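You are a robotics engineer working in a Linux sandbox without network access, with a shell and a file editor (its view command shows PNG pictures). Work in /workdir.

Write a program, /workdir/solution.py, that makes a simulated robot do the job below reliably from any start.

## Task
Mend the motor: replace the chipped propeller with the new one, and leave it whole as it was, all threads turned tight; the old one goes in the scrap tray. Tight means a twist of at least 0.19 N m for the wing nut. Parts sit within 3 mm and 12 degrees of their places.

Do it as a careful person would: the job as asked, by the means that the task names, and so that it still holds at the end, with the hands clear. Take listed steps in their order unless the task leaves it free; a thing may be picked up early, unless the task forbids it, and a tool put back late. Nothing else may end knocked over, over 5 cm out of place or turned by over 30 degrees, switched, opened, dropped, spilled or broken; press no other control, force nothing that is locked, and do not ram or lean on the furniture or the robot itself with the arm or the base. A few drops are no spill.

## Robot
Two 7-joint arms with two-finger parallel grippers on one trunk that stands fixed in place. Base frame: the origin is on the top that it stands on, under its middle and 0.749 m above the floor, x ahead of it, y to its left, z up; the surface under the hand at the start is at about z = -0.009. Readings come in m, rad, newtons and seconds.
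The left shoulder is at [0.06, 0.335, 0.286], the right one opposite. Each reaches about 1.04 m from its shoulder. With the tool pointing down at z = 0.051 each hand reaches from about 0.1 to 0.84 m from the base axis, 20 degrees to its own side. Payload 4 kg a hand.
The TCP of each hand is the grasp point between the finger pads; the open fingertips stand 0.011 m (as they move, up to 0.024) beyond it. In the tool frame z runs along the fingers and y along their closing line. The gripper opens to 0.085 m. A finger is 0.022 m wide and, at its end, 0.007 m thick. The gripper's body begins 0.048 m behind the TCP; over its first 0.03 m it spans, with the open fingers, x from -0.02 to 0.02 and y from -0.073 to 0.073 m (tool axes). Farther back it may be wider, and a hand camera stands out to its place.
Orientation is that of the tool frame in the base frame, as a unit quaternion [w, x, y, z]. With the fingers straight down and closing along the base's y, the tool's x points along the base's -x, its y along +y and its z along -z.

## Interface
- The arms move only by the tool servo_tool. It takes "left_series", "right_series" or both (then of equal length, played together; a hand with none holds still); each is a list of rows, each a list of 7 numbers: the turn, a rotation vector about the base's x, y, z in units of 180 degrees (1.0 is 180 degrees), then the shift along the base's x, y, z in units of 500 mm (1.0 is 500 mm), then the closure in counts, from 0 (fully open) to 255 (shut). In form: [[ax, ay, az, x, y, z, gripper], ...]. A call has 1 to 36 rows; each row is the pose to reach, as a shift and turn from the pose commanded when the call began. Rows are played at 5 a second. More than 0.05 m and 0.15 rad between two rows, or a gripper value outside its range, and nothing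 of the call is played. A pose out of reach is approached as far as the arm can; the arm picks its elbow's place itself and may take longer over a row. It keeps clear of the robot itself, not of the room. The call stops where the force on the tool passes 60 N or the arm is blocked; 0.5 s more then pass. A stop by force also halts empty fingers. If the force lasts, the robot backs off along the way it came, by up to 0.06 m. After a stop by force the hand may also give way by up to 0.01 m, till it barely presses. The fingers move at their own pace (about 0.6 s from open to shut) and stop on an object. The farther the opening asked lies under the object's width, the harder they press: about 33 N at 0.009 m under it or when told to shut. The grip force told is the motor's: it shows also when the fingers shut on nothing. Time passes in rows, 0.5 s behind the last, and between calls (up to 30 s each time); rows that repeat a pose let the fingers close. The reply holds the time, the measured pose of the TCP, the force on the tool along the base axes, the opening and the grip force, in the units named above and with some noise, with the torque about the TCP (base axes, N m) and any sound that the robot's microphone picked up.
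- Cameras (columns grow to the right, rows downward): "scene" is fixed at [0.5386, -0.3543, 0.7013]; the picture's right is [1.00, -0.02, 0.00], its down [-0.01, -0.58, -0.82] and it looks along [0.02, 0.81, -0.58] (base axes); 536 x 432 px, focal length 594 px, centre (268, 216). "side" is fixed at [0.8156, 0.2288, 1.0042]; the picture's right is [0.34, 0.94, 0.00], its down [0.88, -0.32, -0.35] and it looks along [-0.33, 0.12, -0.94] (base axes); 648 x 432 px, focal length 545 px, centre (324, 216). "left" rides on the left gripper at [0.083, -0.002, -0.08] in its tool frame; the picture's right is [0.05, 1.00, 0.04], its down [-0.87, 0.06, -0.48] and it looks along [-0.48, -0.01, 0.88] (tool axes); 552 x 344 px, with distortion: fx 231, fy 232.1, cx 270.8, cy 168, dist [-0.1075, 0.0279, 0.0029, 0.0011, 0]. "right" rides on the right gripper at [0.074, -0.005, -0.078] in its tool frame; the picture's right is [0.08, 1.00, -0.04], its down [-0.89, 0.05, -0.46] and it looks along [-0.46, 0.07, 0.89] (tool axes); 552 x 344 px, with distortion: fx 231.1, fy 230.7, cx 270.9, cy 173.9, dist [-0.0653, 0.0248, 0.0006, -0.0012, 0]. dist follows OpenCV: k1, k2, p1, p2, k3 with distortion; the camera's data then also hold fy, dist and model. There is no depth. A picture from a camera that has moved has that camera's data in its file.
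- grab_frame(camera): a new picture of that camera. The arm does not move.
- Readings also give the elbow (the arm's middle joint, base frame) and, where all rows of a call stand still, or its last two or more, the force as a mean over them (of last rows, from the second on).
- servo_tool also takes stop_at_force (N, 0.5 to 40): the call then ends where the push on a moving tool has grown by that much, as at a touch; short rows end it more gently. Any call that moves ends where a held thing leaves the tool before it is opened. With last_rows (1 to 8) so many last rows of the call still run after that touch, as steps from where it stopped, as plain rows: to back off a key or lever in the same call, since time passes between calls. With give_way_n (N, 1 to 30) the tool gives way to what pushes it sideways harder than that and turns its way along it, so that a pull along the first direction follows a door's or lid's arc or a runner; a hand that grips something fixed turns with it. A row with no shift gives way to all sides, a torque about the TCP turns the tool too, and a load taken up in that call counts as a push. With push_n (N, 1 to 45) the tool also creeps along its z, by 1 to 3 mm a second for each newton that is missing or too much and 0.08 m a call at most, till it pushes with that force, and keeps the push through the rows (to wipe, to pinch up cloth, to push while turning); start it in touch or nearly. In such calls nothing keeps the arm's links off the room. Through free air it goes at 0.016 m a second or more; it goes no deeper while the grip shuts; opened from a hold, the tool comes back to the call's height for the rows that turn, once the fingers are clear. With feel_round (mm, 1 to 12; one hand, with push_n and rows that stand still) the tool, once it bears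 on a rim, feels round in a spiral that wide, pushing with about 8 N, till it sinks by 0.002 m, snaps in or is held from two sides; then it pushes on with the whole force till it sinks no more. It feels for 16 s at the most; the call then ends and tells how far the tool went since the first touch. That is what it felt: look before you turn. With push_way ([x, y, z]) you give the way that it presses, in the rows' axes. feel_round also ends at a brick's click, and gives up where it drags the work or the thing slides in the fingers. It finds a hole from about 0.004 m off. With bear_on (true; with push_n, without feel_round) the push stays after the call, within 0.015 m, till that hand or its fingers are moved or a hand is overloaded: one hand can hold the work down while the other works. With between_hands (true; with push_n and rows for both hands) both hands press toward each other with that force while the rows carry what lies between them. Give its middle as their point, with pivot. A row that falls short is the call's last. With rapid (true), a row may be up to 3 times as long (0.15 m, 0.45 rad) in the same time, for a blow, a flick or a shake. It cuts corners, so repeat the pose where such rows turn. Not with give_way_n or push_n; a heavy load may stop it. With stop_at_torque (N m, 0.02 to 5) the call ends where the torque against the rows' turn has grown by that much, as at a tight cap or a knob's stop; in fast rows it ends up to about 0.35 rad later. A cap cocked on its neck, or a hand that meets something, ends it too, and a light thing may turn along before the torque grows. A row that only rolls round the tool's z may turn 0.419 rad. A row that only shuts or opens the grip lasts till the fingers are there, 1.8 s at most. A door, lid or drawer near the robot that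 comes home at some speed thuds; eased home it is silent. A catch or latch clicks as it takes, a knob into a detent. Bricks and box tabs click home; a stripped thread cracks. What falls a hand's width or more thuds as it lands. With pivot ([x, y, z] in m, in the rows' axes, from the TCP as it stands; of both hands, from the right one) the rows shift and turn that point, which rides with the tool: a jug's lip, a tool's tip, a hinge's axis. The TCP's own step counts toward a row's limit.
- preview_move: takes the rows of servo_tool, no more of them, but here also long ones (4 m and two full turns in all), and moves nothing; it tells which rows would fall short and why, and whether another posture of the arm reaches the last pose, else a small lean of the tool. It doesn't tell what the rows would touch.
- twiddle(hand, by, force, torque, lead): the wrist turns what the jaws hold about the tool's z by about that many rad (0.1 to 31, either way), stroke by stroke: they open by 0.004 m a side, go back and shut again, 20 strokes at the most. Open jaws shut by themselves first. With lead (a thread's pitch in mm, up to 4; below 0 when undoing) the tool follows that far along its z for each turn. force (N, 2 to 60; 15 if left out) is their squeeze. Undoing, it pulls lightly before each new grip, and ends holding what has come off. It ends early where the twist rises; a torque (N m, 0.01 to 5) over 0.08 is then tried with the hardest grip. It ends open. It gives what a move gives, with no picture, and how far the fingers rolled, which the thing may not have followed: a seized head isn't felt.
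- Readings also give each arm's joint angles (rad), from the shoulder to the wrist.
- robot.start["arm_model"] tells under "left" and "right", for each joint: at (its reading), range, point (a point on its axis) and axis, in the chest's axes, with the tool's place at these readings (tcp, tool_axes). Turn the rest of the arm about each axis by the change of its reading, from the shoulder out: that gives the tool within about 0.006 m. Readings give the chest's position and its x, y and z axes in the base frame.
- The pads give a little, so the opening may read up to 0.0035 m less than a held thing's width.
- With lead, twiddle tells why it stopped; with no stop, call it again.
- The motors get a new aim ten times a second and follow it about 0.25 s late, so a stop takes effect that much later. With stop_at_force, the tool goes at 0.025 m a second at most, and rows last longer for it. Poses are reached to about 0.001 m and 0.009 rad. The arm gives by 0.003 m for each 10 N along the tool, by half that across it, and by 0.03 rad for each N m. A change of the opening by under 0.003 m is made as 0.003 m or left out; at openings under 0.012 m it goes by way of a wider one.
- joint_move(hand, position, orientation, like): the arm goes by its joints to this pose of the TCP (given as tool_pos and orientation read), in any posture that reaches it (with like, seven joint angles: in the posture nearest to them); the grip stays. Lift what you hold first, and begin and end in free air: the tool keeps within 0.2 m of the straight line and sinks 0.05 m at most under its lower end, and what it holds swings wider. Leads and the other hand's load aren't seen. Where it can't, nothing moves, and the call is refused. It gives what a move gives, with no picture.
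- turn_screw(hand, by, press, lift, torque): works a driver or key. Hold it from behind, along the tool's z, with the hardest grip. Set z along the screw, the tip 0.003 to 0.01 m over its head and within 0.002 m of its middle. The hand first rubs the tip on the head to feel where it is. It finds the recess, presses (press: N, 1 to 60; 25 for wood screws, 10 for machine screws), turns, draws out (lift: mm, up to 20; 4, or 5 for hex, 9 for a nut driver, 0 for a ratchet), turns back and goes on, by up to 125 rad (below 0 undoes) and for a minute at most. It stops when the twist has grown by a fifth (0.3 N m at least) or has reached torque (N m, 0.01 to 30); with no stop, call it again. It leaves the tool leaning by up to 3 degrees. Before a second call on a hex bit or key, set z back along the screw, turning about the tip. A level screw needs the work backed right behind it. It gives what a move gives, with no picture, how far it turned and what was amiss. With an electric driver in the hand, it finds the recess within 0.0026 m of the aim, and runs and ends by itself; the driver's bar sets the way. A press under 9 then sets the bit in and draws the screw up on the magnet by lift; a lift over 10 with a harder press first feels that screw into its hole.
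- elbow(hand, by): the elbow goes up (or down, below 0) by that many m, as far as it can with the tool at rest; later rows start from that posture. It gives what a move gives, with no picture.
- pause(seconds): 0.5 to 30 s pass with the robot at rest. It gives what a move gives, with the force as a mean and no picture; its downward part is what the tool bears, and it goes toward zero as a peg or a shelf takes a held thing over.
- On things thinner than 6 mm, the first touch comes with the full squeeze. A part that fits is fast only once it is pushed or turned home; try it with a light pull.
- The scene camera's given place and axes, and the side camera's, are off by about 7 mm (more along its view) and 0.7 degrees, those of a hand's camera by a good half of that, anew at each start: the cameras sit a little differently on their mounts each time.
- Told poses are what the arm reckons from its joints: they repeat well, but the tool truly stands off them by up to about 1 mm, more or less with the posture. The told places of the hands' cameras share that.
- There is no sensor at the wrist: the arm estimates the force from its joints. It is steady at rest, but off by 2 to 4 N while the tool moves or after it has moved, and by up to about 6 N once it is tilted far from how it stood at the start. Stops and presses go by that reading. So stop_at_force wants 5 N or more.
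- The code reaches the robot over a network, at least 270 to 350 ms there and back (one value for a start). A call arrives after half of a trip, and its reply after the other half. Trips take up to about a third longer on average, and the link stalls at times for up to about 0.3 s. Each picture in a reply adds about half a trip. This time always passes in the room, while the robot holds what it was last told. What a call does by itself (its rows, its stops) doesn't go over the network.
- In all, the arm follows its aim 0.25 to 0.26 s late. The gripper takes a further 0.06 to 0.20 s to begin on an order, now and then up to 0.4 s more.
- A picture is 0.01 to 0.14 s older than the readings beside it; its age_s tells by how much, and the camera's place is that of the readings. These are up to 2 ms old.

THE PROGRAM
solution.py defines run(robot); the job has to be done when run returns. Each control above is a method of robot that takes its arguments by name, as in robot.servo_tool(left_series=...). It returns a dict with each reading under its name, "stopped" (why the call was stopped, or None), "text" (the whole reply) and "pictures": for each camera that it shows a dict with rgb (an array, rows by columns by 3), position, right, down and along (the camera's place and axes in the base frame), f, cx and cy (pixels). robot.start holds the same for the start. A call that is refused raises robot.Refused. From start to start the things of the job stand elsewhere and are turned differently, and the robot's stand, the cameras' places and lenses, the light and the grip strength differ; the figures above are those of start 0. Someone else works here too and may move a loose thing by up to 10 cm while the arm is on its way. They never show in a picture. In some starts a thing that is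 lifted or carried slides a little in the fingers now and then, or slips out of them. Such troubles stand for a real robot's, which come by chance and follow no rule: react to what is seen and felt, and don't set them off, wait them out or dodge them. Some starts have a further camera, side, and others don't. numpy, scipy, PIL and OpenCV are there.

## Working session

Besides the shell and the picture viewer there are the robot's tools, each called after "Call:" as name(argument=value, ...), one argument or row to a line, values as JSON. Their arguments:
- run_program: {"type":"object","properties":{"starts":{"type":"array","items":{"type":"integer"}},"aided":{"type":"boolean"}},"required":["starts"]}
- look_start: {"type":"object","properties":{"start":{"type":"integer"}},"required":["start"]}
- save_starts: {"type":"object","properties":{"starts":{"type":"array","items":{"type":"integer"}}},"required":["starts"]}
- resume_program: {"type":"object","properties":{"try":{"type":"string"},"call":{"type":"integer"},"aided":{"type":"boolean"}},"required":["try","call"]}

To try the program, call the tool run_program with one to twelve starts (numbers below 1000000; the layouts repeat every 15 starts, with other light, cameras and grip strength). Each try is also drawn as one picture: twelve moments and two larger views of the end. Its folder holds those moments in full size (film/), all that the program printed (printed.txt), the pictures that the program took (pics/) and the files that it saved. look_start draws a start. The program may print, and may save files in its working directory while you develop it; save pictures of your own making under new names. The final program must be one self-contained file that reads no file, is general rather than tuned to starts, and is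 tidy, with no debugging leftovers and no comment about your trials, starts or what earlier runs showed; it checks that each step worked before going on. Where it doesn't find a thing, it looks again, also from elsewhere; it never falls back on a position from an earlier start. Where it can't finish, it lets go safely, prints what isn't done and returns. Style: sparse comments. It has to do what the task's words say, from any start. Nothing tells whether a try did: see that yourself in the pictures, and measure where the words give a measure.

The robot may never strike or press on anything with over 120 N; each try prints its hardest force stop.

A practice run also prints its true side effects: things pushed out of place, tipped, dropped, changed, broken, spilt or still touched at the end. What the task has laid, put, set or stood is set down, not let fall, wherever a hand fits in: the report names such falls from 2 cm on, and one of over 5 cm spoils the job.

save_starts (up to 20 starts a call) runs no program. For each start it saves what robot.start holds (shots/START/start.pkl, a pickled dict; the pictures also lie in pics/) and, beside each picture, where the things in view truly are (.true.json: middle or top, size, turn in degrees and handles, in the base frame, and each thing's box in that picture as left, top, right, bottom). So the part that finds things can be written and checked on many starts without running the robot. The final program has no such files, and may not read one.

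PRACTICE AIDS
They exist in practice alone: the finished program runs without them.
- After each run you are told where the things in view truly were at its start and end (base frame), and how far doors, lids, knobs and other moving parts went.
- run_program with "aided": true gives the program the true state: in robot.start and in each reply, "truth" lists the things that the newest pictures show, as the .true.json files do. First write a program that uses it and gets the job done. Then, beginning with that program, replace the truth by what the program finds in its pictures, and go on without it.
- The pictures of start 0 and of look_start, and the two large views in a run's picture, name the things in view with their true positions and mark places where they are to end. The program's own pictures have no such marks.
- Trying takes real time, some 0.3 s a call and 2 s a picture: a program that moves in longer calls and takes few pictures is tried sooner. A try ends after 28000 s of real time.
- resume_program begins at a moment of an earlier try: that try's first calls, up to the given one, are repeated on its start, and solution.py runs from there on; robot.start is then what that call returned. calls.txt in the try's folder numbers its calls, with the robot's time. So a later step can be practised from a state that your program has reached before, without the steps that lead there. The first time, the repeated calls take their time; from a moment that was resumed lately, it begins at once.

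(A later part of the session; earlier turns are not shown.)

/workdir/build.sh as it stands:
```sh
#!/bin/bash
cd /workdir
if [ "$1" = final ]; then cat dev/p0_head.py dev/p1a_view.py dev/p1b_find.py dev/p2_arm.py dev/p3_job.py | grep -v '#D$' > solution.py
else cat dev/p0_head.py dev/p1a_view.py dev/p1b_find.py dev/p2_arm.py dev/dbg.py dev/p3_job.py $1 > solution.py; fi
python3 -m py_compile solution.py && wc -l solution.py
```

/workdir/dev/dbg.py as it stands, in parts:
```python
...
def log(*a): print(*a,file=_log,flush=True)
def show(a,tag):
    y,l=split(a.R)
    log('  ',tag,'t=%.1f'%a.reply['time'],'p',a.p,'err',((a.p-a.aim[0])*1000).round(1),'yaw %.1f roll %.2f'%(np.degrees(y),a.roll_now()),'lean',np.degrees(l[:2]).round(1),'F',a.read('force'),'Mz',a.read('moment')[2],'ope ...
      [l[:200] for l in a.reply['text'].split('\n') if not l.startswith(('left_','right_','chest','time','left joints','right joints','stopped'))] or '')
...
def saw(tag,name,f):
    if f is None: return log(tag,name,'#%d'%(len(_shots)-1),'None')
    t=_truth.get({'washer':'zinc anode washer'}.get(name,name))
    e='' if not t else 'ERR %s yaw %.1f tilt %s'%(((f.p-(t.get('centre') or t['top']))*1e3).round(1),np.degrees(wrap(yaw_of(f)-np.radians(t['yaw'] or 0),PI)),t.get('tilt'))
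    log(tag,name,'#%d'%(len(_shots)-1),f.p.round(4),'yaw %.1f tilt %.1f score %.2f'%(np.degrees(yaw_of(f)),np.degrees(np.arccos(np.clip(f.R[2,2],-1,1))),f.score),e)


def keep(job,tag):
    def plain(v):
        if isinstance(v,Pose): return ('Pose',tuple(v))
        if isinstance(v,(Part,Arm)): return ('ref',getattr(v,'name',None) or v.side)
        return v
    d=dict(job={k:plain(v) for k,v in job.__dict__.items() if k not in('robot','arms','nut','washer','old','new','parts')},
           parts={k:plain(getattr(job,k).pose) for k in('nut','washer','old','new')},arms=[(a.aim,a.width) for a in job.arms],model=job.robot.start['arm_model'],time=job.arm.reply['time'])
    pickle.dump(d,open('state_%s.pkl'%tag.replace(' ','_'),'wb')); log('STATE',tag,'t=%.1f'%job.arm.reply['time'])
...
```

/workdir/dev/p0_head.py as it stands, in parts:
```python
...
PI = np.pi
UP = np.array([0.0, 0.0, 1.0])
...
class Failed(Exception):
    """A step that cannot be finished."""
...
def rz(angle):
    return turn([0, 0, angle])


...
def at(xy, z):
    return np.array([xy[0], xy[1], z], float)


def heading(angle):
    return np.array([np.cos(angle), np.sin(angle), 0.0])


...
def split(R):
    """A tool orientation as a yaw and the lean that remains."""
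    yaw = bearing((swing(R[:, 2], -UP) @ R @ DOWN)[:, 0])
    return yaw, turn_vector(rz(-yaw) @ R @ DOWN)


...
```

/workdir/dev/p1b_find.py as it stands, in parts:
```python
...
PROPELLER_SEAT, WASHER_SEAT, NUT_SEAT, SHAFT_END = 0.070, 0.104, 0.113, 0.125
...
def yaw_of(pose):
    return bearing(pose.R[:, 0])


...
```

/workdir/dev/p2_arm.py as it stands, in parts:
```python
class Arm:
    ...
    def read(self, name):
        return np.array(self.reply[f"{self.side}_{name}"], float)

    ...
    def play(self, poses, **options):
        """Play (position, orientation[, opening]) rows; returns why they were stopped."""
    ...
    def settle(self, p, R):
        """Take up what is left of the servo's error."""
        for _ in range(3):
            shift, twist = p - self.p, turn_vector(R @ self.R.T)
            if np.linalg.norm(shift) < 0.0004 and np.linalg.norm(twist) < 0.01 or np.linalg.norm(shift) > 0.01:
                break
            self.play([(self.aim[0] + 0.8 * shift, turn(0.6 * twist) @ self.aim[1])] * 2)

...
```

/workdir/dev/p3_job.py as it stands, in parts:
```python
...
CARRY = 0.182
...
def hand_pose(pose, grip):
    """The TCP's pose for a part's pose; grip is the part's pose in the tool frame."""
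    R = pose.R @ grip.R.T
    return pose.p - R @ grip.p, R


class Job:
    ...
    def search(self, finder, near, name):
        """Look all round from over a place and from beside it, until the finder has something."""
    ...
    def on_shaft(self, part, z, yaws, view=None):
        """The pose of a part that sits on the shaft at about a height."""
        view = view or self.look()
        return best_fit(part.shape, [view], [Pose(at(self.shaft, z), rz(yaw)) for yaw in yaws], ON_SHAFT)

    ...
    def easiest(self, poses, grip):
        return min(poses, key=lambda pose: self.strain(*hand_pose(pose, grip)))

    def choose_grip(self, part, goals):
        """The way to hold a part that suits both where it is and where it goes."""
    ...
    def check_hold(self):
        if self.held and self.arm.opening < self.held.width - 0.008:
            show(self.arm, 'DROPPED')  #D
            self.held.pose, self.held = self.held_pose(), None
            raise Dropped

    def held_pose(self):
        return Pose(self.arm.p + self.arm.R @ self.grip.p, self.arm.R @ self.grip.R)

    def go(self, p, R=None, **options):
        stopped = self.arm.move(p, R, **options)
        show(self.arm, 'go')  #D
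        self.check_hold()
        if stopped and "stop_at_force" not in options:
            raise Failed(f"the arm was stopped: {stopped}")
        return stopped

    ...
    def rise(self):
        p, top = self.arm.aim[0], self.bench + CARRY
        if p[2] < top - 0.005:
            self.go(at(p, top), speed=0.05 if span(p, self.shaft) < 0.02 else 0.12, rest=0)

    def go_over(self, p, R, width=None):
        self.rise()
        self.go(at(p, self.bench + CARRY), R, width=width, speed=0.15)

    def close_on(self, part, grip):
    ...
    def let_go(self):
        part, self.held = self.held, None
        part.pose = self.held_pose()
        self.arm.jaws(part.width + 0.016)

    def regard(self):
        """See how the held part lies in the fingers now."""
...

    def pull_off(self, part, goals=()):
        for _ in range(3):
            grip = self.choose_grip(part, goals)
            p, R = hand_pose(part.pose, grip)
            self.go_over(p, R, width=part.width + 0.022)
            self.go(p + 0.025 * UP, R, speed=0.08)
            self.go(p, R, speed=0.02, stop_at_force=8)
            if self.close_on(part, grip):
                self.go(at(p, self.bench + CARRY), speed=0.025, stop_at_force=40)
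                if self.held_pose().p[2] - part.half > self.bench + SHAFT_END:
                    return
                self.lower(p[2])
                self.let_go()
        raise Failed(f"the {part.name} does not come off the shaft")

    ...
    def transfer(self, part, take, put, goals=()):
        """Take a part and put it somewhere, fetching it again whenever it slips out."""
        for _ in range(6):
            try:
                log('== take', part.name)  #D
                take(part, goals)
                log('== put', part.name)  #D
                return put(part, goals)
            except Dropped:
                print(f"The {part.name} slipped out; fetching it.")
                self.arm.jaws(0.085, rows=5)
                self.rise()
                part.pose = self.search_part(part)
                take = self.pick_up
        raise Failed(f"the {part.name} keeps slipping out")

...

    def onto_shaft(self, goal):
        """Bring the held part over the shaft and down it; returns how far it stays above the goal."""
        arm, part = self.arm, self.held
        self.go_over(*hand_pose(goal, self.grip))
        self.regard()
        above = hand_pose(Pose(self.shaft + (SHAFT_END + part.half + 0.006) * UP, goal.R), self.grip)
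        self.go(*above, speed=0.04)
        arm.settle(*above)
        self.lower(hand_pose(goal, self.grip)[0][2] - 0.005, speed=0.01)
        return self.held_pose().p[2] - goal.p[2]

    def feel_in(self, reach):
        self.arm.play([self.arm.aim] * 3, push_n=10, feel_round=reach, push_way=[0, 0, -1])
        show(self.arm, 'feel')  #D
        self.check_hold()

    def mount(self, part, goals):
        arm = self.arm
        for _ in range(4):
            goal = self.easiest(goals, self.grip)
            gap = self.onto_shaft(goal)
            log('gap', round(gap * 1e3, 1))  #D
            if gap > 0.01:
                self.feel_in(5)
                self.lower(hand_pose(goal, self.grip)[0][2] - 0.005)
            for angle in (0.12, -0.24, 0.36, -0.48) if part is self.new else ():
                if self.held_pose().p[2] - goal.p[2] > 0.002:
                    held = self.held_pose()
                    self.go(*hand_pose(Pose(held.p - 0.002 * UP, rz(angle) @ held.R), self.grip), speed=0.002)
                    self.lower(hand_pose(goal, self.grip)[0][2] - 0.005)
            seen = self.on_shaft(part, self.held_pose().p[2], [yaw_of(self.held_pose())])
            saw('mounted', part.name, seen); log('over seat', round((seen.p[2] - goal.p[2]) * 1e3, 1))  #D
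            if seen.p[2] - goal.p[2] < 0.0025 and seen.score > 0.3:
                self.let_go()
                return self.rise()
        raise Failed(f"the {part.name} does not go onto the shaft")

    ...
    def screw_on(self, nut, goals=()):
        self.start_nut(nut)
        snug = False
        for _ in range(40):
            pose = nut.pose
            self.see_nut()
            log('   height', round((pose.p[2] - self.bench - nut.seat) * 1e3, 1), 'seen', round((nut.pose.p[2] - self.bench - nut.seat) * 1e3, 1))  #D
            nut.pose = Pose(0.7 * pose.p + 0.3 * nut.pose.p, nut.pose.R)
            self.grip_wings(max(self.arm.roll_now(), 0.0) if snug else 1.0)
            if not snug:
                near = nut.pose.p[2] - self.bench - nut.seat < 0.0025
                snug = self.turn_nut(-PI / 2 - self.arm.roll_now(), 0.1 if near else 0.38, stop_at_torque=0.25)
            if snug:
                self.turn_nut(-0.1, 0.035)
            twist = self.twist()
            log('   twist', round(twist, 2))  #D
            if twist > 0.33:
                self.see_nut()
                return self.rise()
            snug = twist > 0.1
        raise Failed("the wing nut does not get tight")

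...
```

```bash
cd /workdir; cat > dev/ed.py <<'E'
import re
class F:
    def __init__(s,p): s.p='/workdir/dev/'+p; s.t=open(s.p).read()
    def rep(s,a,b):
        assert s.t.count(a)==1,(s.t.count(a),a); s.t=s.t.replace(a,b); s.save()
    def method(s,name,new,ind='    '):
        m=re.search(r'^%sdef %s\(.*?(?=^%s[^ \n]|^[^ \n]|\Z)'%(ind,name,ind),s.t,re.S|re.M); assert m,name
        tail='\n'*(len(m.group(0))-len(m.group(0).rstrip('\n')))
        s.t=s.t[:m.start()]+(new.strip('\n')+tail if new else '')+s.t[m.end():]; s.save()
    def func(s,name,new): s.method(name,new,'')
    def save(s): open(s.p,'w').write(s.t)
E
cd dev; python3 - <<'E'
from ed import F
f=F('p3_job.py')
f.method('pull_off','''
    def work_round(self, p, R, push, radius, twist=0.0):
        """Circle round the line through p with a light push along it, to free a part that catches on the shaft."""
        centre = at(p, self.arm.p[2] + push)
        angles = np.linspace(0, 2 * PI, 25 if twist else 9)
        self.arm.play([(centre + radius * heading(a), rz(twist * np.sin(a)) @ R) for a in angles] + [(centre, R)])
        show(self.arm, 'WORKED')  #D
        self.check_hold()

    def pull_off(self, part, goals=()):
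        for _ in range(3):
            grip = self.choose_grip(part, goals)
            p, R = hand_pose(part.pose, grip)
            self.go_over(p, R, width=part.width + 0.022)
            self.go(p + 0.025 * UP, R, speed=0.08)
            self.go(p, R, speed=0.02, stop_at_force=8)
            if self.close_on(part, grip):
                for attempt in range(8):
                    if not self.go(at(p, self.bench + CARRY), R, speed=0.025, stop_at_force=8 + 4 * attempt):
                        return
                    self.work_round(p, R, 0.0025, 0.001 + 0.0002 * attempt)
                break
        raise Failed(f"the {part.name} does not come off the shaft")
''')
f.method('onto_shaft','''
    def onto_shaft(self, goal):
        """Bring the held part down over the shaft's end; returns the hand's pose for the goal."""
        arm, part = self.arm, self.held
        self.go_over(*hand_pose(goal, self.grip))
        self.regard()
        p, R = hand_pose(goal, self.grip)
        end = p[2] + SHAFT_END + part.half - part.seat
        self.go(at(p, end + 0.008), R, speed=0.04)
        arm.settle(at(p, end + 0.008), R)
        for attempt in range(3):
            self.go(p - 0.006 * UP, R, speed=0.012, rest=0, stop_at_force=7)
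            log('past end', round((end - arm.p[2]) * 1e3, 1))  #D
            if arm.p[2] < end - 0.0012 or attempt == 2:
                return p, R
            if attempt:
                arm.play([arm.aim] * 3, push_n=10, feel_round=5, push_way=[0, 0, -1])
                show(self.arm, 'FEEL')  #D
                p = at(arm.p, p[2]) if arm.p[2] < end - 0.0012 else p
            else:
                self.work_round(p, R, -0.002, 0.0012)
''')
f.method('feel_in','')
f.method('mount','''
    def mount(self, part, goals):
        for _ in range(3):
            goal = self.easiest(goals, self.grip)
            p, R = self.onto_shaft(goal)
            for attempt in range(5):
                held = self.held_pose()
                nearly = held.p[2] < goal.p[2] + 0.012
                if nearly:
                    seen = self.on_shaft(part, (held.p[2] + goal.p[2]) / 2, [yaw_of(held)])
                    saw('mounted', part.name, seen); log('over seat', round((seen.p[2] - goal.p[2]) * 1e3, 1), round((held.p[2] - goal.p[2]) * 1e3, 1))  #D
                    if min(held.p[2], seen.p[2]) < goal.p[2] + 0.002 and seen.p[2] < goal.p[2] + 0.003:
                        self.let_go()
                        return self.rise()
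                on_pin = nearly and part is self.new
                self.work_round(p, R, -0.0025, 0.001 + 0.0002 * attempt, 0.08 * attempt * on_pin)
                self.go(p - 0.006 * UP, R, speed=0.012, rest=0, stop_at_force=7 + 3 * attempt)
        raise Failed(f"the {part.name} does not go onto the shaft")
''')
f.rep('''            gap = self.onto_shaft(goal)
            log('gap', round(gap * 1e3, 1))  #D
            if attempt:
                self.feel_in(3)
''','''            self.onto_shaft(goal)
''')
f.rep('''0.1 if near else 0.38, stop_at_torque=0.25)''','''0.1 if near else 0.38,
                                     stop_at_torque=0.27 if near else 0.45)''')
f.rep('''        for _ in range(6):
            try:
                log('== take', part.name)  #D''','''        keep(self, take.__name__ + '_' + part.name)  #D
        for _ in range(6):
            try:
                log('== take', part.name)  #D''')
f.rep('''                print(f"The {part.name} slipped out; fetching it.")
''','''                print(f"The {part.name} slipped out; fetching it.")
                keep(self, 'drop%d' % self.arm.reply['time'])  #D
''')
E
cd ..; ./build.sh
```

```text
1146 solution.py
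```

Call:
run_program(
  starts=[1,2,3,4,5,6,7,8,9,10,11,12],
  aided=true,
)

```text
start 1: the program ran to its end; ended at 560 s after 276 calls; force stops 0; side effects: none; picture: runs/016_start1/film.png
truly, at the start (base frame, m): new propeller middle [0.288, 0.158, 0.009], turned -179.0 degrees; zinc anode washer middle [0.444, 0.307, 0.1], turned 44.0 degrees; wing nut middle [0.444, 0.307, 0.117], turned -48.0 degrees; chipped propeller middle [0.444, 0.307, 0.079], turned 44.0 degrees; scrap tray top [0.601, 0.43, -0.005], turned 26.0 degrees; leaflet middle [0.257, 0.589, 0.124], turned 49.0 degrees; scrap tray middle [0.601, 0.43, 0.003], turned 26.0 degrees
truly, at the end (base frame, m): new propeller middle [0.444, 0.307, 0.079], turned -136.0 degrees; zinc anode washer middle [0.444, 0.308, 0.1], turned 65.0 degrees; wing nut middle [0.444, 0.307, 0.116], turned -137.0 degrees; chipped propeller middle [0.599, 0.43, 0.013], turned -63.0 degrees; scrap tray top [0.601, 0.43, -0.005], turned 26.0 degrees; scrap tray middle [0.601, 0.43, 0.003], turned 26.0 degrees; leaflet middle [0.257, 0.589, 0.124], turned 49.0 degrees
The new propeller slipped out; fetching it.
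Done.

start 2: the program ran to its end; ended at 521 s after 254 calls; force stops 0; side effects: none; picture: runs/016_start2/film.png
truly, at the start (base frame, m): new propeller middle [0.257, 0.358, 0.008], turned 137.0 degrees; zinc anode washer middle [0.467, 0.462, 0.1], turned 50.0 degrees; wing nut middle [0.467, 0.462, 0.118], turned -19.0 degrees; chipped propeller middle [0.467, 0.462, 0.078], turned 50.0 degrees; scrap tray top [0.575, 0.6, -0.005], turned 31.0 degrees; leaflet middle [0.225, 0.701, 0.124], turned 56.0 degrees; scrap tray middle [0.575, 0.6, 0.002], turned 31.0 degrees
truly, at the end (base frame, m): new propeller middle [0.467, 0.462, 0.078], turned -130.0 degrees; zinc anode washer middle [0.467, 0.462, 0.1], turned 43.0 degrees; wing nut middle [0.467, 0.462, 0.115], turned -110.0 degrees; chipped propeller middle [0.574, 0.601, 0.012], turned 121.0 degrees; scrap tray top [0.575, 0.6, -0.005], turned 31.0 degrees; scrap tray middle [0.575, 0.6, 0.002], turned 31.0 degrees; leaflet middle [0.225, 0.701, 0.124], turned 56.0 degrees
Done.

start 3: the program ran to its end; ended at 556 s after 267 calls; force stops 0; side effects: none; picture: runs/016_start3/film.png
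truly, at the start (base frame, m): new propeller middle [0.281, 0.29, 0.011], turned -41.0 degrees; zinc anode washer middle [0.5, 0.37, 0.103], turned 44.0 degrees; wing nut middle [0.5, 0.37, 0.118], turned 44.0 degrees; chipped propeller middle [0.5, 0.37, 0.081], turned 44.0 degrees; scrap tray top [0.621, 0.512, -0.002], turned 33.0 degrees; leaflet middle [0.36, 0.656, 0.127], turned 31.0 degrees; scrap tray middle [0.621, 0.512, 0.005], turned 33.0 degrees
truly, at the end (base frame, m): new propeller middle [0.5, 0.37, 0.081], turned 44.0 degrees; zinc anode washer middle [0.5, 0.37, 0.103], turned 46.0 degrees; wing nut middle [0.5, 0.37, 0.118], turned -129.0 degrees; chipped propeller middle [0.618, 0.516, 0.015], turned 123.0 degrees; scrap tray top [0.621, 0.512, -0.002], turned 33.0 degrees; scrap tray middle [0.621, 0.512, 0.005], turned 33.0 degrees; leaflet middle [0.36, 0.656, 0.127], turned 31.0 degrees
Done.

start 4: the program ran to its end; ended at 579 s after 277 calls; force stops 0; side effects: none; picture: runs/016_start4/film.png
truly, at the start (base frame, m): new propeller middle [0.478, 0.155, 0.01], turned -42.0 degrees; zinc anode washer middle [0.531, 0.378, 0.101], turned 43.0 degrees; wing nut middle [0.531, 0.378, 0.117], turned -139.0 degrees; chipped propeller middle [0.531, 0.378, 0.08], turned 43.0 degrees; scrap tray top [0.667, 0.496, -0.004], turned 50.0 degrees; leaflet middle [0.368, 0.677, 0.126], turned 45.0 degrees; scrap tray middle [0.667, 0.496, 0.004], turned 50.0 degrees
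truly, at the end (base frame, m): new propeller middle [0.532, 0.378, 0.08], turned 43.0 degrees; zinc anode washer middle [0.532, 0.378, 0.101], turned 35.0 degrees; wing nut middle [0.531, 0.378, 0.117], turned -127.0 degrees; chipped propeller middle [0.668, 0.496, 0.014], turned -36.0 degrees; scrap tray top [0.667, 0.496, -0.004], turned 50.0 degrees; scrap tray middle [0.667, 0.496, 0.004], turned 50.0 degrees; leaflet middle [0.368, 0.677, 0.126], turned 45.0 degrees
The new propeller slipped out; fetching it.
Done.

start 5: the program ran to its end; ended at 600 s after 287 calls; force stops 0; side effects: none; picture: runs/016_start5/film.png
truly, at the start (base frame, m): new propeller middle [0.423, 0.225, 0.012], turned -171.0 degrees; zinc anode washer middle [0.467, 0.446, 0.104], turned 52.0 degrees; wing nut middle [0.467, 0.446, 0.119], turned 52.0 degrees; chipped propeller middle [0.467, 0.446, 0.082], turned 52.0 degrees; scrap tray top [0.595, 0.594, -0.001], turned 60.0 degrees; leaflet middle [0.231, 0.627, 0.128], turned 38.0 degrees; scrap tray middle [0.595, 0.594, 0.006], turned 60.0 degrees
truly, at the end (base frame, m): new propeller middle [0.468, 0.446, 0.082], turned -129.0 degrees; zinc anode washer middle [0.468, 0.447, 0.104], turned 11.0 degrees; wing nut middle [0.467, 0.446, 0.119], turned -117.0 degrees; chipped propeller middle [0.595, 0.592, 0.016], turned -30.0 degrees; scrap tray top [0.595, 0.594, -0.001], turned 60.0 degrees; scrap tray middle [0.595, 0.594, 0.006], turned 60.0 degrees; leaflet middle [0.231, 0.627, 0.128], turned 38.0 degrees
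Done.

start 6: the program ran to its end; ended at 498 s after 242 calls; force stops 0; side effects: none; picture: runs/016_start6/film.png
truly, at the start (base frame, m): new propeller middle [0.244, -0.322, 0.016], turned 113.0 degrees; zinc anode washer middle [0.209, -0.601, 0.108], turned -88.0 degrees; wing nut middle [0.209, -0.601, 0.126], turned -119.0 degrees; chipped propeller middle [0.209, -0.601, 0.086], turned -88.0 degrees; scrap tray top [0.214, -0.81, 0.002], turned -96.0 degrees; scrap tray middle [0.214, -0.81, 0.01], turned -96.0 degrees; yellow plug middle [0.396, -0.123, 0.007], turned -133.0 degrees
truly, at the end (base frame, m): new propeller middle [0.209, -0.601, 0.086], turned 92.0 degrees; zinc anode washer middle [0.209, -0.602, 0.108], turned -80.0 degrees; wing nut middle [0.209, -0.601, 0.123], turned -9.0 degrees; chipped propeller middle [0.213, -0.81, 0.02], turned -6.0 degrees; scrap tray top [0.214, -0.81, 0.002], turned -96.0 degrees; leaflet middle [0.487, -0.519, 0.132], turned -95.0 degrees; scrap tray middle [0.214, -0.81, 0.01], turned -96.0 degrees
Done.

start 7: the program ran to its end; ended at 567 s after 279 calls; force stops 0; side effects: none; picture: runs/016_start7/film.png
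truly, at the start (base frame, m): new propeller middle [0.492, 0.188, 0.012], turned -152.0 degrees; zinc anode washer middle [0.468, 0.384, 0.104], turned 47.0 degrees; wing nut middle [0.468, 0.384, 0.119], turned 47.0 degrees; chipped propeller middle [0.468, 0.384, 0.082], turned 47.0 degrees; scrap tray top [0.585, 0.554, -0.001], turned 60.0 degrees; leaflet middle [0.315, 0.633, 0.128], turned 57.0 degrees; scrap tray middle [0.585, 0.554, 0.006], turned 60.0 degrees; yellow plug middle [0.071, 0.143, 0.003], turned 106.0 degrees
truly, at the end (base frame, m): new propeller middle [0.467, 0.384, 0.082], turned -133.0 degrees; zinc anode washer middle [0.468, 0.384, 0.104], turned 39.0 degrees; wing nut middle [0.468, 0.384, 0.119], turned -126.0 degrees; chipped propeller middle [0.585, 0.553, 0.016], turned -30.0 degrees; scrap tray top [0.585, 0.554, -0.001], turned 60.0 degrees; leaflet middle [0.315, 0.633, 0.128], turned 57.0 degrees; scrap tray middle [0.585, 0.554, 0.006], turned 60.0 degrees
The new propeller slipped out; fetching it.
Done.

start 8: the program ran to its end; ended at 507 s after 250 calls; force stops 0; side effects: none; picture: runs/016_start8/film.png
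truly, at the start (base frame, m): new propeller middle [0.339, 0.211, 0.009], turned 15.0 degrees; zinc anode washer middle [0.499, 0.415, 0.1], turned 48.0 degrees; wing nut middle [0.499, 0.415, 0.118], turned -72.0 degrees; chipped propeller middle [0.499, 0.415, 0.079], turned 48.0 degrees; scrap tray top [0.607, 0.558, -0.005], turned 53.0 degrees; leaflet middle [0.21, 0.585, 0.124], turned 54.0 degrees
truly, at the end (base frame, m): new propeller middle [0.498, 0.415, 0.079], turned 48.0 degrees; zinc anode washer middle [0.499, 0.416, 0.1], turned 39.0 degrees; wing nut middle [0.499, 0.415, 0.115], turned -118.0 degrees; chipped propeller middle [0.606, 0.555, 0.013], turned -37.0 degrees; scrap tray top [0.607, 0.558, -0.005], turned 53.0 degrees; scrap tray middle [0.607, 0.558, 0.003], turned 53.0 degrees; leaflet middle [0.21, 0.585, 0.124], turned 54.0 degrees
Done.

start 9: the program ran to its end; ended at 552 s after 266 calls; force stops 0; side effects: none; picture: runs/016_start9/film.png
truly, at the start (base frame, m): new propeller middle [0.247, 0.198, 0.012], turned 92.0 degrees; zinc anode washer middle [0.437, 0.33, 0.104], turned 47.0 degrees; wing nut middle [0.437, 0.33, 0.121], turned 86.0 degrees; chipped propeller middle [0.437, 0.33, 0.082], turned 47.0 degrees; scrap tray top [0.554, 0.49, -0.001], turned 31.0 degrees; leaflet middle [0.228, 0.601, 0.128], turned 30.0 degrees; scrap tray middle [0.554, 0.49, 0.006], turned 31.0 degrees
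truly, at the end (base frame, m): new propeller middle [0.437, 0.33, 0.082], turned -133.0 degrees; zinc anode washer middle [0.438, 0.33, 0.104], turned 60.0 degrees; wing nut middle [0.437, 0.33, 0.119], turned -133.0 degrees; chipped propeller middle [0.55, 0.493, 0.016], turned 121.0 degrees; scrap tray top [0.554, 0.49, -0.001], turned 31.0 degrees; scrap tray middle [0.554, 0.49, 0.006], turned 31.0 degrees; leaflet middle [0.228, 0.601, 0.128], turned 30.0 degrees
Done.

start 10: the program ran to its end; ended at 551 s after 275 calls; force stops 0; side effects: none; picture: runs/016_start10/film.png
truly, at the start (base frame, m): new propeller middle [0.252, 0.343, 0.007], turned -7.0 degrees; zinc anode washer middle [0.484, 0.414, 0.099], turned 49.0 degrees; wing nut middle [0.484, 0.414, 0.114], turned 49.0 degrees; chipped propeller middle [0.484, 0.414, 0.077], turned 49.0 degrees; scrap tray top [0.604, 0.547, -0.006], turned 43.0 degrees; leaflet middle [0.36, 0.69, 0.123], turned 52.0 degrees; scrap tray middle [0.604, 0.547, 0.001], turned 43.0 degrees
truly, at the end (base frame, m): new propeller middle [0.483, 0.414, 0.077], turned 49.0 degrees; zinc anode washer middle [0.483, 0.414, 0.099], turned 48.0 degrees; wing nut middle [0.484, 0.414, 0.114], turned -123.0 degrees; chipped propeller middle [0.603, 0.547, 0.011], turned -47.0 degrees; scrap tray top [0.604, 0.547, -0.006], turned 43.0 degrees; scrap tray middle [0.604, 0.547, 0.001], turned 43.0 degrees; leaflet middle [0.36, 0.69, 0.123], turned 52.0 degrees
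Done.

start 11: the program ran to its end; ended at 365 s after 148 calls; force stops 0; side effects: none; picture: runs/016_start11/film.png
truly, at the start (base frame, m): new propeller middle [0.158, -0.123, 0.015], turned 176.0 degrees; zinc anode washer middle [0.23, -0.372, 0.107], turned -84.0 degrees; wing nut middle [0.23, -0.372, 0.122], turned -84.0 degrees; chipped propeller middle [0.23, -0.372, 0.085], turned -84.0 degrees; scrap tray top [0.275, -0.565, 0.002], turned -93.0 degrees; leaflet middle [0.516, -0.246, 0.131], turned -80.0 degrees; scrap tray middle [0.275, -0.565, 0.009], turned -93.0 degrees; yellow plug middle [0.367, 0.099, 0.006], turned -104.0 degrees
truly, at the end (base frame, m): new propeller middle [0.158, -0.123, 0.015], turned 176.0 degrees; zinc anode washer middle [0.23, -0.373, 0.107], turned -84.0 degrees; wing nut middle [0.379, -0.131, 0.009], turned 172.0 degrees; chipped propeller middle [0.23, -0.372, 0.085], turned -84.0 degrees; scrap tray top [0.275, -0.565, 0.002], turned -93.0 degrees; leaflet middle [0.517, -0.246, 0.131], turned -80.0 degrees; yellow plug middle [0.367, 0.099, 0.006], turned -104.0 degrees
The wing nut slipped out; fetching it.
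Not done: the wing nut could not be picked up.

start 12: the program ran to its end; ended at 316 s after 141 calls; force stops 0; side effects: none; picture: runs/016_start12/film.png
truly, at the start (base frame, m): new propeller middle [0.289, 0.248, 0.011], turned -62.0 degrees; zinc anode washer middle [0.429, 0.416, 0.103], turned 51.0 degrees; wing nut middle [0.429, 0.416, 0.12], turned -42.0 degrees; chipped propeller middle [0.429, 0.416, 0.081], turned 51.0 degrees; scrap tray top [0.548, 0.584, -0.003], turned 38.0 degrees; leaflet middle [0.175, 0.644, 0.127], turned 49.0 degrees; scrap tray middle [0.548, 0.584, 0.005], turned 38.0 degrees
truly, at the end (base frame, m): new propeller middle [0.289, 0.248, 0.011], turned -62.0 degrees; zinc anode washer middle [0.585, 0.377, -0.001], turned 23.0 degrees; wing nut middle [0.47, 0.262, 0.005], turned 75.0 degrees; chipped propeller middle [0.43, 0.416, 0.081], turned 51.0 degrees; scrap tray top [0.548, 0.584, -0.003], turned 38.0 degrees
The chipped propeller slipped out; fetching it.
Not done: the chipped propeller is nowhere in sight.
```

```bash
cd /workdir; for s in 1 4 7 11 12; do echo "--- $s"; grep -B5 -A8 DROPPED runs/016_start$s/log.txt | grep -v "^STATE" | cut -c1-330 | sed 's/err \[[^]]*\]//; s/F \[[^]]*\]//; s/lean \[[^]]*\]//' | head -12; done
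```

```text
--- 1
   go t=256.3 p [0.2883 0.159  0.02  ]  yaw 151.1 roll 0.14   Mz -0.23 open 0.0766  
again new propeller #26 [0.2878 0.1587 0.0093] yaw 1.4 tilt 0.0 score 0.60 ERR [-0.2  0.7  0.3] yaw 0.4 tilt 0
   closed t=261.1 p [0.2878 0.1585 0.0203]  yaw 151.5 roll 0.15   Mz -0.4 open 0.0521  
== put new propeller
   go t=263.4 p [0.2876 0.1593 0.1638]  yaw 151.6 roll 0.15   Mz -0.11 open 0.0076 stopped in row 8 (left hand): the held thing left the tool; the commanded pose is now the measured one ['heard: thud']
   DROPPED t=263.4 p [0.2876 0.1593 0.1638]  yaw 151.6 roll 0.15   Mz -0.11 open 0.0076 stopped in row 8 (left hand): the held thing left the tool; the commanded pose is now the measured one ['heard: thud']
   go t=267.4 p [0.2879 0.1592 0.174 ]  yaw 151.5 roll 0.15   Mz -0.16 open 0.0851  
part_in new propeller #29 [0.2951 0.1558 0.0093] yaw -1.4 tilt 0.0 score 0.77 ERR [0.1 0.8 0.3] yaw -0.4 tilt 0
== take new propeller
   go t=289.5 p [0.2956 0.1551 0.1743]  yaw 148.7 roll 0.09   Mz -0.03 open 0.0766  
again new propeller #30 [0.2947 0.1559 0.0093] yaw -1.4 tilt 0.0 score 0.75 ERR [-0.3  0.9  0.3] yaw -0.4 tilt 0
   go t=292.4 p [0.2943 0.1559 0.0755]  yaw 148.5 roll 0.09   Mz 0.01 open 0.0766  
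--- 4
   go t=271.9 p [0.4775 0.1555 0.0214]  yaw 152.5 roll -0.08   Mz 0.15 open 0.076  
again new propeller #27 [0.478  0.1552 0.0105] yaw 137.6 tilt 0.0 score 0.56 ERR [-0.   0.2  0.5] yaw -0.4 tilt 0
   closed t=278.1 p [0.4783 0.1549 0.0212]  yaw 152.5 roll -0.08   Mz 0.1 open 0.05  
== put new propeller
   go t=281.0 p [0.4783 0.1551 0.1754]  yaw 152.5 roll -0.08   Mz 0.03 open 0.0168 stopped in row 9 (left hand): the held thing left the tool; the commanded pose is now the measured one ['heard: thud']
   DROPPED t=281.0 p [0.4783 0.1551 0.1754]  yaw 152.5 roll -0.08   Mz 0.03 open 0.0168 stopped in row 9 (left hand): the held thing left the tool; the commanded pose is now the measured one ['heard: thud']
part_in new propeller #30 [0.4549 0.1679 0.0105] yaw 131.6 tilt 0.0 score 0.68 ERR [ 0.9 -0.1  0.5] yaw -0.4 tilt 0
== take new propeller
   go t=307.2 p [0.4548 0.168  0.1755]  yaw 116.8 roll -0.72   Mz -0.13 open 0.0764  
again new propeller #31 [0.4551 0.1678 0.0105] yaw 131.6 tilt 0.0 score 0.69 ERR [ 1.1 -0.2  0.5] yaw -0.4 tilt 0
   go t=310.2 p [0.4544 0.1679 0.0761]  yaw 116.9 roll -0.72   Mz 0.02 open 0.0764  
again new propeller #32 [0.4547 0.1677 0.0105] yaw 131.6 tilt 0.0 score 0.69 ERR [ 0.7 -0.3  0.5] yaw -0.4 tilt 0
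--- 7
again new propeller #28 [0.4918 0.188  0.0126] yaw 28.4 tilt 0.0 score 0.63 ERR [-0.2  0.   0.6] yaw 0.4 tilt 0
   closed t=283.0 p [0.4917 0.1885 0.0236]  yaw 178.5 roll 0.29   Mz 0.04 open 0.052  
== put new propeller
   go t=285.6 p [0.4916 0.1888 0.1777]  yaw 178.5 roll 0.29   Mz 0.04 open 0.052  
   go t=287.2 p [0.4812 0.2717 0.1777]  yaw -173.5 roll 0.25   Mz 0.08 open 0.0 stopped in row 5 (left hand): the held thing left the tool; the commanded pose is now the measured one ['heard: thud']
   DROPPED t=287.2 p [0.4812 0.2717 0.1777]  yaw -173.5 roll 0.25   Mz 0.08 open 0.0 stopped in row 5 (left hand): the held thing left the tool; the commanded pose is now the measured one ['heard: thud']
part_in new propeller #31 [0.4872 0.2181 0.0126] yaw 39.4 tilt 0.0 score 0.73 ERR [0.2 0.1 0.6] yaw 0.4 tilt 0
== take new propeller
   go t=312.9 p [0.4873 0.2182 0.1776]  yaw -140.7 roll 0.94   Mz 0.07 open 0.076  
again new propeller #32 [0.4873 0.2183 0.0126] yaw 39.3 tilt 0.0 score 0.73 ERR [0.3 0.3 0.6] yaw 0.3 tilt 0
   go t=315.8 p [0.4872 0.2182 0.0783]  yaw -140.7 roll 0.94   Mz 0.16 open 0.076  
again new propeller #33 [0.4874 0.218  0.0126] yaw 39.3 tilt 0.0 score 0.72 ERR [ 0.4 -0.   0.6] yaw 0.3 tilt 0
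--- 11
--- 12
   go t=202.9 p [0.4301 0.4155 0.1774]  yaw -129.3 roll 0.65   Mz -0.2 open 0.074  
   go t=205.2 p [0.4296 0.416  0.1181]  yaw -129.3 roll 0.65   Mz -0.1 open 0.074  
   go t=207.6 p [0.43   0.416  0.0929]  yaw -129.3 roll 0.65   Mz -0.02 open 0.074  
   closed t=209.6 p [0.4302 0.416  0.0931]  yaw -129.3 roll 0.65   Mz 0.0 open 0.052  
   go t=212.8 p [0.4302 0.4158 0.1563]  yaw -129.3 roll 0.66   Mz -0.15 open 0.0201 stopped in row 13 (left hand): the held thing left the tool; the commanded pose is now the measured one 
   DROPPED t=212.8 p [0.4302 0.4158 0.1563]  yaw -129.3 roll 0.66   Mz -0.15 open 0.0201 stopped in row 13 (left hand): the held thing left the tool; the commanded pose is now the measured one 
   go t=216.7 p [0.4299 0.4157 0.1766]  yaw -129.4 roll 0.66   Mz -0.04 open 0.0852  
part_in chipped propeller #22 [0.171  0.6487 0.0119] yaw 136.3 tilt 0.0 score 0.22 ERR [-259.   232.7  -69.1] yaw 85.3 tilt 0
part_in chipped propeller #25 [0.1739 0.519  0.0119] yaw 59.3 tilt 0.0 score 0.23 ERR [-256.1  103.   -69.1] yaw 8.3 tilt 0
part_in chipped propeller #28 [0.4363 0.476  0.0119] yaw 146.2 tilt 0.0 score 0.30 ERR [  6.3  60.  -69.1] yaw -84.8 tilt 0
part_in chipped propeller #31 [0.437  0.4833 0.0119] yaw 137.8 tilt 0.0 score 0.27 ERR [  7.   67.3 -69.1] yaw 86.8 tilt 0
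part_in chipped propeller #34 [0.2286 0.5845 0.0119] yaw 51.0 tilt 0.0 score 0.28 ERR [-201.4  168.5  -69.1] yaw -0.0 tilt 0
```

```bash
cd /workdir; for s in 1 2 3 4 5 6 7 8 9 10 11 12; do echo "--- $s: worked $(grep -c WORKED runs/016_start$s/log.txt) feel $(grep -c FEEL runs/016_start$s/log.txt) searches $(grep -c part_in runs/016_start$s/log.txt) twist $(grep twist runs/016_start$s/log.txt | tail -3 | awk '{printf $2" "}')"; grep -A1 "^regard" runs/016_start$s/log.txt | grep -v "^--" | paste - - | sed 's/#[0-9]* \[[^]]*\] yaw [-0-9.]* //' | awk '{print}' | python3 -c "
import sys,re,numpy as np
for l in sys.stdin:
    v=[np.array(x.split(),float) for x in re.findall(r'\[([^]]*)\]',l)]
    if np.linalg.norm(v[-2])>1.5 or np.linalg.norm(v[-1][:2])>2.9: print('  ',l.strip())
"; done
```

```text
--- 1: worked 1 feel 0 searches 2 twist 0.06 0.29 0.59 
   regard washer tilt 4.1 score 0.69 ERR [-1.5  0.7 -1. ] yaw -2.2 tilt 0	   shift [-0.4 -0.1  1.6] turn [-0.2 -4.1  2.2]
   regard washer tilt 3.7 score 0.73 ERR [-0.5  0.3 -0.1] yaw -21.4 tilt 0	   shift [0.2 0.3 0.9] turn [ 0.2 -3.7 -1.8]
--- 2: worked 0 feel 0 searches 2 twist 0.06 -0.01 0.35 
   regard wing nut tilt 0.3 score 0.94 ERR [0.4 0.4 0.1] yaw -0.1 tilt 0	   shift [0.1 0.1 1.8] turn [ 0.   0.1 -0.2]
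   regard washer tilt 4.7 score 0.59 ERR [-0.2  0.2  0. ] yaw 5.5 tilt 0	   shift [-0.1  0.7  0.1] turn [ 0.1 -5.  -0.1]
--- 3: worked 1 feel 0 searches 1 twist 0.3 0.27 0.62 
--- 4: worked 2 feel 0 searches 2 twist 0.0 -0.01 0.62 
   regard washer tilt 3.2 score 0.60 ERR [ 0.7 -0.6  1.9] yaw 0.7 tilt 0	   shift [ 2.1  0.5 -0.9] turn [ 0.   3.3 -0.8]
   regard chipped propeller tilt 0.3 score 0.48 ERR [-0.1  0.5  1.1] yaw -3.4 tilt 0	   shift [-0.6  0.   1.9] turn [-0.3 -0.1 -1.5]
   regard washer tilt 5.1 score 0.57 ERR [-0.4 -0.5 -0.2] yaw 8.8 tilt 0	   shift [-1.1  0.1  0.9] turn [ 0.  -5.1 -0.5]
--- 5: worked 1 feel 0 searches 2 twist 0.07 0.29 0.63 
   regard wing nut tilt 0.4 score 0.93 ERR [-1.6 -0.1 -1.1] yaw -0.2 tilt 1	   shift [ 2.1 -0.2  0.4] turn [ 0.1 -0.6 -0.5]
   regard washer tilt 1.3 score 0.66 ERR [-0.2  0.4  1. ] yaw 7.4 tilt 1	   shift [ 0.5 -0.3 -1.5] turn [0.1 1.2 1.6]
--- 6: worked 1 feel 0 searches 1 twist -0.12 0.02 0.47 
--- 7: worked 0 feel 0 searches 2 twist 0.0 0.0 0.38 
   regard wing nut tilt 0.7 score 0.93 ERR [-0.5 -0.  -0.1] yaw -0.3 tilt 0	   shift [-1.4  0.5  0.9] turn [-0.   0.8  0. ]
   regard washer tilt 4.9 score 0.56 ERR [ 1.  -0.4  0.4] yaw 9.8 tilt 1	   shift [ 0.4  0.1 -1.1] turn [ 0.3 -5.  -0.4]
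   regard new propeller tilt 0.4 score 0.68 ERR [ 0.4 -0.4  0.9] yaw 0.5 tilt 0	   shift [-0.1  0.2  2.2] turn [0.1 0.3 2.5]
   regard washer tilt 4.9 score 0.68 ERR [-0.1 -0.3 -1. ] yaw 6.5 tilt 0	   shift [-0.4  0.4  1. ] turn [ 0.2 -4.6  0.4]
--- 8: worked 0 feel 0 searches 1 twist -0.05 0.19 0.34 
   regard washer tilt 5.2 score 0.61 ERR [-0.9  0.3 -0.1] yaw 11.1 tilt 1	   shift [-0.5 -0.2  1. ] turn [ 0.3 -5.  -2.2]
   regard washer tilt 5.3 score 0.61 ERR [-1.6 -0.5 -1.7] yaw 8.7 tilt 1	   shift [0.  0.1 1.3] turn [-0.  -5.1  0.6]
--- 9: worked 0 feel 0 searches 1 twist -0.04 0.02 0.63 
   regard wing nut tilt 0.5 score 0.91 ERR [0.1 0.7 0.3] yaw -0.4 tilt 1	   shift [-1.3  0.3  1.6] turn [-0.5 -0.2  0.6]
   regard washer tilt 2.6 score 0.51 ERR [0.8 0.7 1.6] yaw -11.4 tilt 0	   shift [ 1.3  0.3 -1.5] turn [ 0.2 -2.8  2.2]
   regard washer tilt 4.6 score 0.58 ERR [-0.4  0.6 -0.2] yaw -13.7 tilt 1	   shift [0.5 0.2 0.1] turn [ 0.4 -4.5  5.4]
--- 10: worked 1 feel 0 searches 1 twist -0.02 0.32 0.58 
   regard wing nut tilt 0.5 score 0.91 ERR [-0.9  0.6 -0.5] yaw 0.4 tilt 0	   shift [-0.5  0.   2.1] turn [ 0.   0.4 -0.9]
   regard washer tilt 5.5 score 0.65 ERR [-0.6 -0.4 -1.1] yaw -2.4 tilt 0	   shift [-1.1 -0.1  1. ] turn [ 0.4 -6.   2.8]
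   regard washer tilt 5.0 score 0.59 ERR [-0.5 -0.4  0.4] yaw 1.0 tilt 0	   shift [-0.2  0.2  0.1] turn [ 0.4 -5.3  5.5]
   regard wing nut tilt 1.2 score 0.90 ERR [ 1.9 -0.4 -1.6] yaw -0.3 tilt 0	   shift [-1.5 -0.   2.3] turn [-0.1  0.9 -0. ]
--- 11: worked 0 feel 0 searches 7 twist 
--- 12: worked 0 feel 0 searches 7 twist 
   regard washer tilt 5.7 score 0.67 ERR [-0.7 -0.2 -1.5] yaw 7.6 tilt 0	   shift [-0.6  0.   1.4] turn [ 0.3 -5.6  1.7]
```

```bash
cd /workdir; cat > lg.sh <<'E'
#!/bin/bash
sed 's/err \[[^]]*\] //; s/F \[[^]]*\] //; s/lean \[[^]]*\] //; s/; the commanded.*//; s/stopped in row/row/; s/(left hand): //; s/(right hand): //; s/the force on the tool changed by as much as was asked/force/' | cut -c1-200
E
chmod +x lg.sh; grep -B8 -A22 "STATE drop" runs/016_start11/log.txt | ./lg.sh; for s in 2 5; do grep -B5 -A3 part_in runs/016_start$s/log.txt | tail -9 | ./lg.sh; done
```

```text
   turned t=202.9 p [ 0.2304 -0.3714  0.1474] yaw -103.9 roll 1.57 Mz 0.13 open 0.044  
   go t=204.3 p [ 0.2304 -0.3715  0.1474] yaw -103.8 roll 1.57 Mz 0.15 open 0.044 row 3 force
nut wing nut #19 [ 0.2293 -0.3724  0.1305] yaw 166.6 tilt 0.0 score 0.82 ERR [-0.7 -0.4 -0.5] yaw -0.4 tilt 0
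   height 8.5 seen 8.3
   closed t=213.0 p [ 0.2293 -0.3743  0.1477] yaw 76.4 roll -1.56 Mz 0.24 open 0.044  
   turned t=217.2 p [ 0.2306 -0.3708  0.1487] yaw -104.1 roll 1.57 Mz 0.11 open 0.044  
   go t=218.8 p [ 0.2303 -0.3712  0.1502] yaw -104.1 roll 1.56 Mz 0.11 open 0.044 row 4 force
nut wing nut #20 [ 0.2292 -0.3724  0.1304] yaw -132.6 tilt 0.0 score 0.12 ERR [-152.8 -239.4  120.4] yaw 60.4 tilt 87
STATE drop220 t=220.1
   go t=224.3 p [ 0.2302 -0.3714  0.181 ] yaw -104.1 roll 1.56 Mz 0.08 open 0.0851  
part_in wing nut #23 [ 0.3787 -0.1322  0.0092] yaw 14.3 tilt 0.0 score 0.37 ERR [-0.3 -1.2  0.2] yaw 22.3 tilt 90
== take wing nut
   go t=247.3 p [ 0.3791 -0.1324  0.181 ] yaw -75.8 roll 1.27 Mz -0.03 open 0.0684  
again wing nut #24 [ 0.3768 -0.1332  0.0092] yaw 13.8 tilt 0.0 score 0.31 ERR [-2.2 -2.2  0.2] yaw 21.8 tilt 90
part_in wing nut #27 [ 0.3772 -0.132   0.0092] yaw 15.7 tilt 0.0 score 0.34 ERR [-1.8 -1.   0.2] yaw 23.7 tilt 90
   go t=270.7 p [ 0.3776 -0.1323  0.1806] yaw -74.5 roll 1.29 Mz 0.06 open 0.0684  
again wing nut #28 [ 0.3776 -0.1332  0.0092] yaw 13.9 tilt 0.0 score 0.30 ERR [-1.4 -2.2  0.2] yaw 21.9 tilt 90
part_in wing nut #31 [ 0.3777 -0.1323  0.0092] yaw 161.4 tilt 0.0 score 0.33 ERR [-1.3 -1.3  0.2] yaw -10.6 tilt 90
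   go t=293.4 p [ 0.3779 -0.1325  0.1809] yaw -108.7 roll 0.69 Mz 0.12 open 0.0684  
again wing nut #32 [ 0.3756 -0.1326  0.0092] yaw 165.9 tilt 0.0 score 0.40 ERR [-3.4 -1.6  0.2] yaw -6.1 tilt 90
part_in wing nut #35 [ 0.3771 -0.1323  0.0092] yaw 16.6 tilt 0.0 score 0.32 ERR [-1.9 -1.3  0.2] yaw 24.6 tilt 90
   go t=317.5 p [ 0.3775 -0.1321  0.1808] yaw -73.4 roll 1.30 Mz 0.19 open 0.0684  
again wing nut #36 [ 0.3773 -0.1331  0.0092] yaw 14.6 tilt 0.0 score 0.31 ERR [-1.7 -2.1  0.2] yaw 22.6 tilt 90
part_in wing nut #39 [ 0.3773 -0.1325  0.0092] yaw 17.0 tilt 0.0 score 0.32 ERR [-1.7 -1.5  0.2] yaw 25.0 tilt 90
   go t=340.7 p [ 0.3776 -0.1326  0.1802] yaw -73.3 roll 1.31 Mz 0.17 open 0.0684  
again wing nut #40 [ 0.3773 -0.1333  0.0092] yaw 15.2 tilt 0.0 score 0.33 ERR [-1.7 -2.3  0.2] yaw 23.2 tilt 90
part_in wing nut #43 [ 0.3772 -0.1322  0.0092] yaw 17.0 tilt 0.0 score 0.35 ERR [-1.8 -1.2  0.2] yaw 25.0 tilt 90
   go t=363.9 p [ 0.3775 -0.1323  0.1803] yaw -73.2 roll 1.31 Mz 0.27 open 0.0684  
again wing nut #44 [ 0.3774 -0.1334  0.0092] yaw 14.5 tilt 0.0 score 0.32 ERR [-1.6 -2.4  0.2] yaw 22.5 tilt 90
   go t=232.1 p [0.2592 0.3579 0.1734] yaw 166.9 roll -0.36 Mz -0.02 open 0.0762  
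again new propeller #22 [0.2578 0.3584 0.0091] yaw 137.0 tilt 0.0 score 0.68 ERR [0.8 0.4 1.1] yaw 0.0 tilt 0
   go t=235.0 p [0.2598 0.3578 0.0767] yaw 166.9 roll -0.36 Mz 0.02 open 0.0762  
again new propeller #23 [0.2575 0.3602 0.0091] yaw 134.9 tilt 0.0 score 0.01 ERR [52.5 85.2  1.1] yaw -2.1 tilt 0
   go t=237.7 p [0.2595 0.3577 0.1739] yaw 166.9 roll -0.36 Mz -0.03 open 0.0762  
part_in new propeller #26 [0.2057 0.2749 0.0091] yaw 136.9 tilt 0.0 score 0.76 ERR [ 0.7 -0.1  1.1] yaw -0.1 tilt 0
   go t=260.5 p [0.2098 0.2737 0.1741] yaw 166.7 roll 0.13 Mz 0.03 open 0.0762  
again new propeller #27 [0.206  0.2748 0.0091] yaw 136.8 tilt 0.0 score 0.67 ERR [ 1.  -0.2  1.1] yaw -0.2 tilt 0
   go t=263.4 p [0.2099 0.2739 0.0771] yaw 166.9 roll 0.13 Mz 0.0 open 0.0762  
   go t=329.1 p [0.5627 0.3161 0.0759] yaw 178.4 roll 0.00 Mz 0.08 open 0.0526  
again washer #32 [ 0.5619  0.3159 -0.0003] yaw 31.2 tilt 0.0 score 0.60 ERR [-0.1 -0.1 -0.3] yaw 8.2 tilt 0
   go t=333.1 p [0.5617 0.3164 0.0213] yaw -179.1 roll 0.05 Mz 0.06 open 0.0526  
again washer #33 [ 0.5616  0.316  -0.0003] yaw 31.3 tilt 0.0 score 0.03 ERR [-92.4 -29.   -0.3] yaw 13.3 tilt 0
   go t=336.5 p [0.562  0.3157 0.1774] yaw -179.1 roll 0.05 Mz -0.16 open 0.0526  
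part_in washer #36 [ 0.653   0.3448 -0.0003] yaw 7.1 tilt 0.0 score 0.64 ERR [-1.  -0.2 -0.3] yaw -10.9 tilt 0
   go t=360.4 p [0.6533 0.345  0.1768] yaw -143.0 roll 0.62 Mz 0.03 open 0.0526  
again washer #37 [ 0.6535  0.3454 -0.0003] yaw 3.5 tilt 0.0 score 0.71 ERR [-0.5  0.4 -0.3] yaw -14.5 tilt 0
   go t=363.6 p [0.6538 0.3454 0.0762] yaw -146.6 roll 0.56 Mz 0.05 open 0.0526  
```

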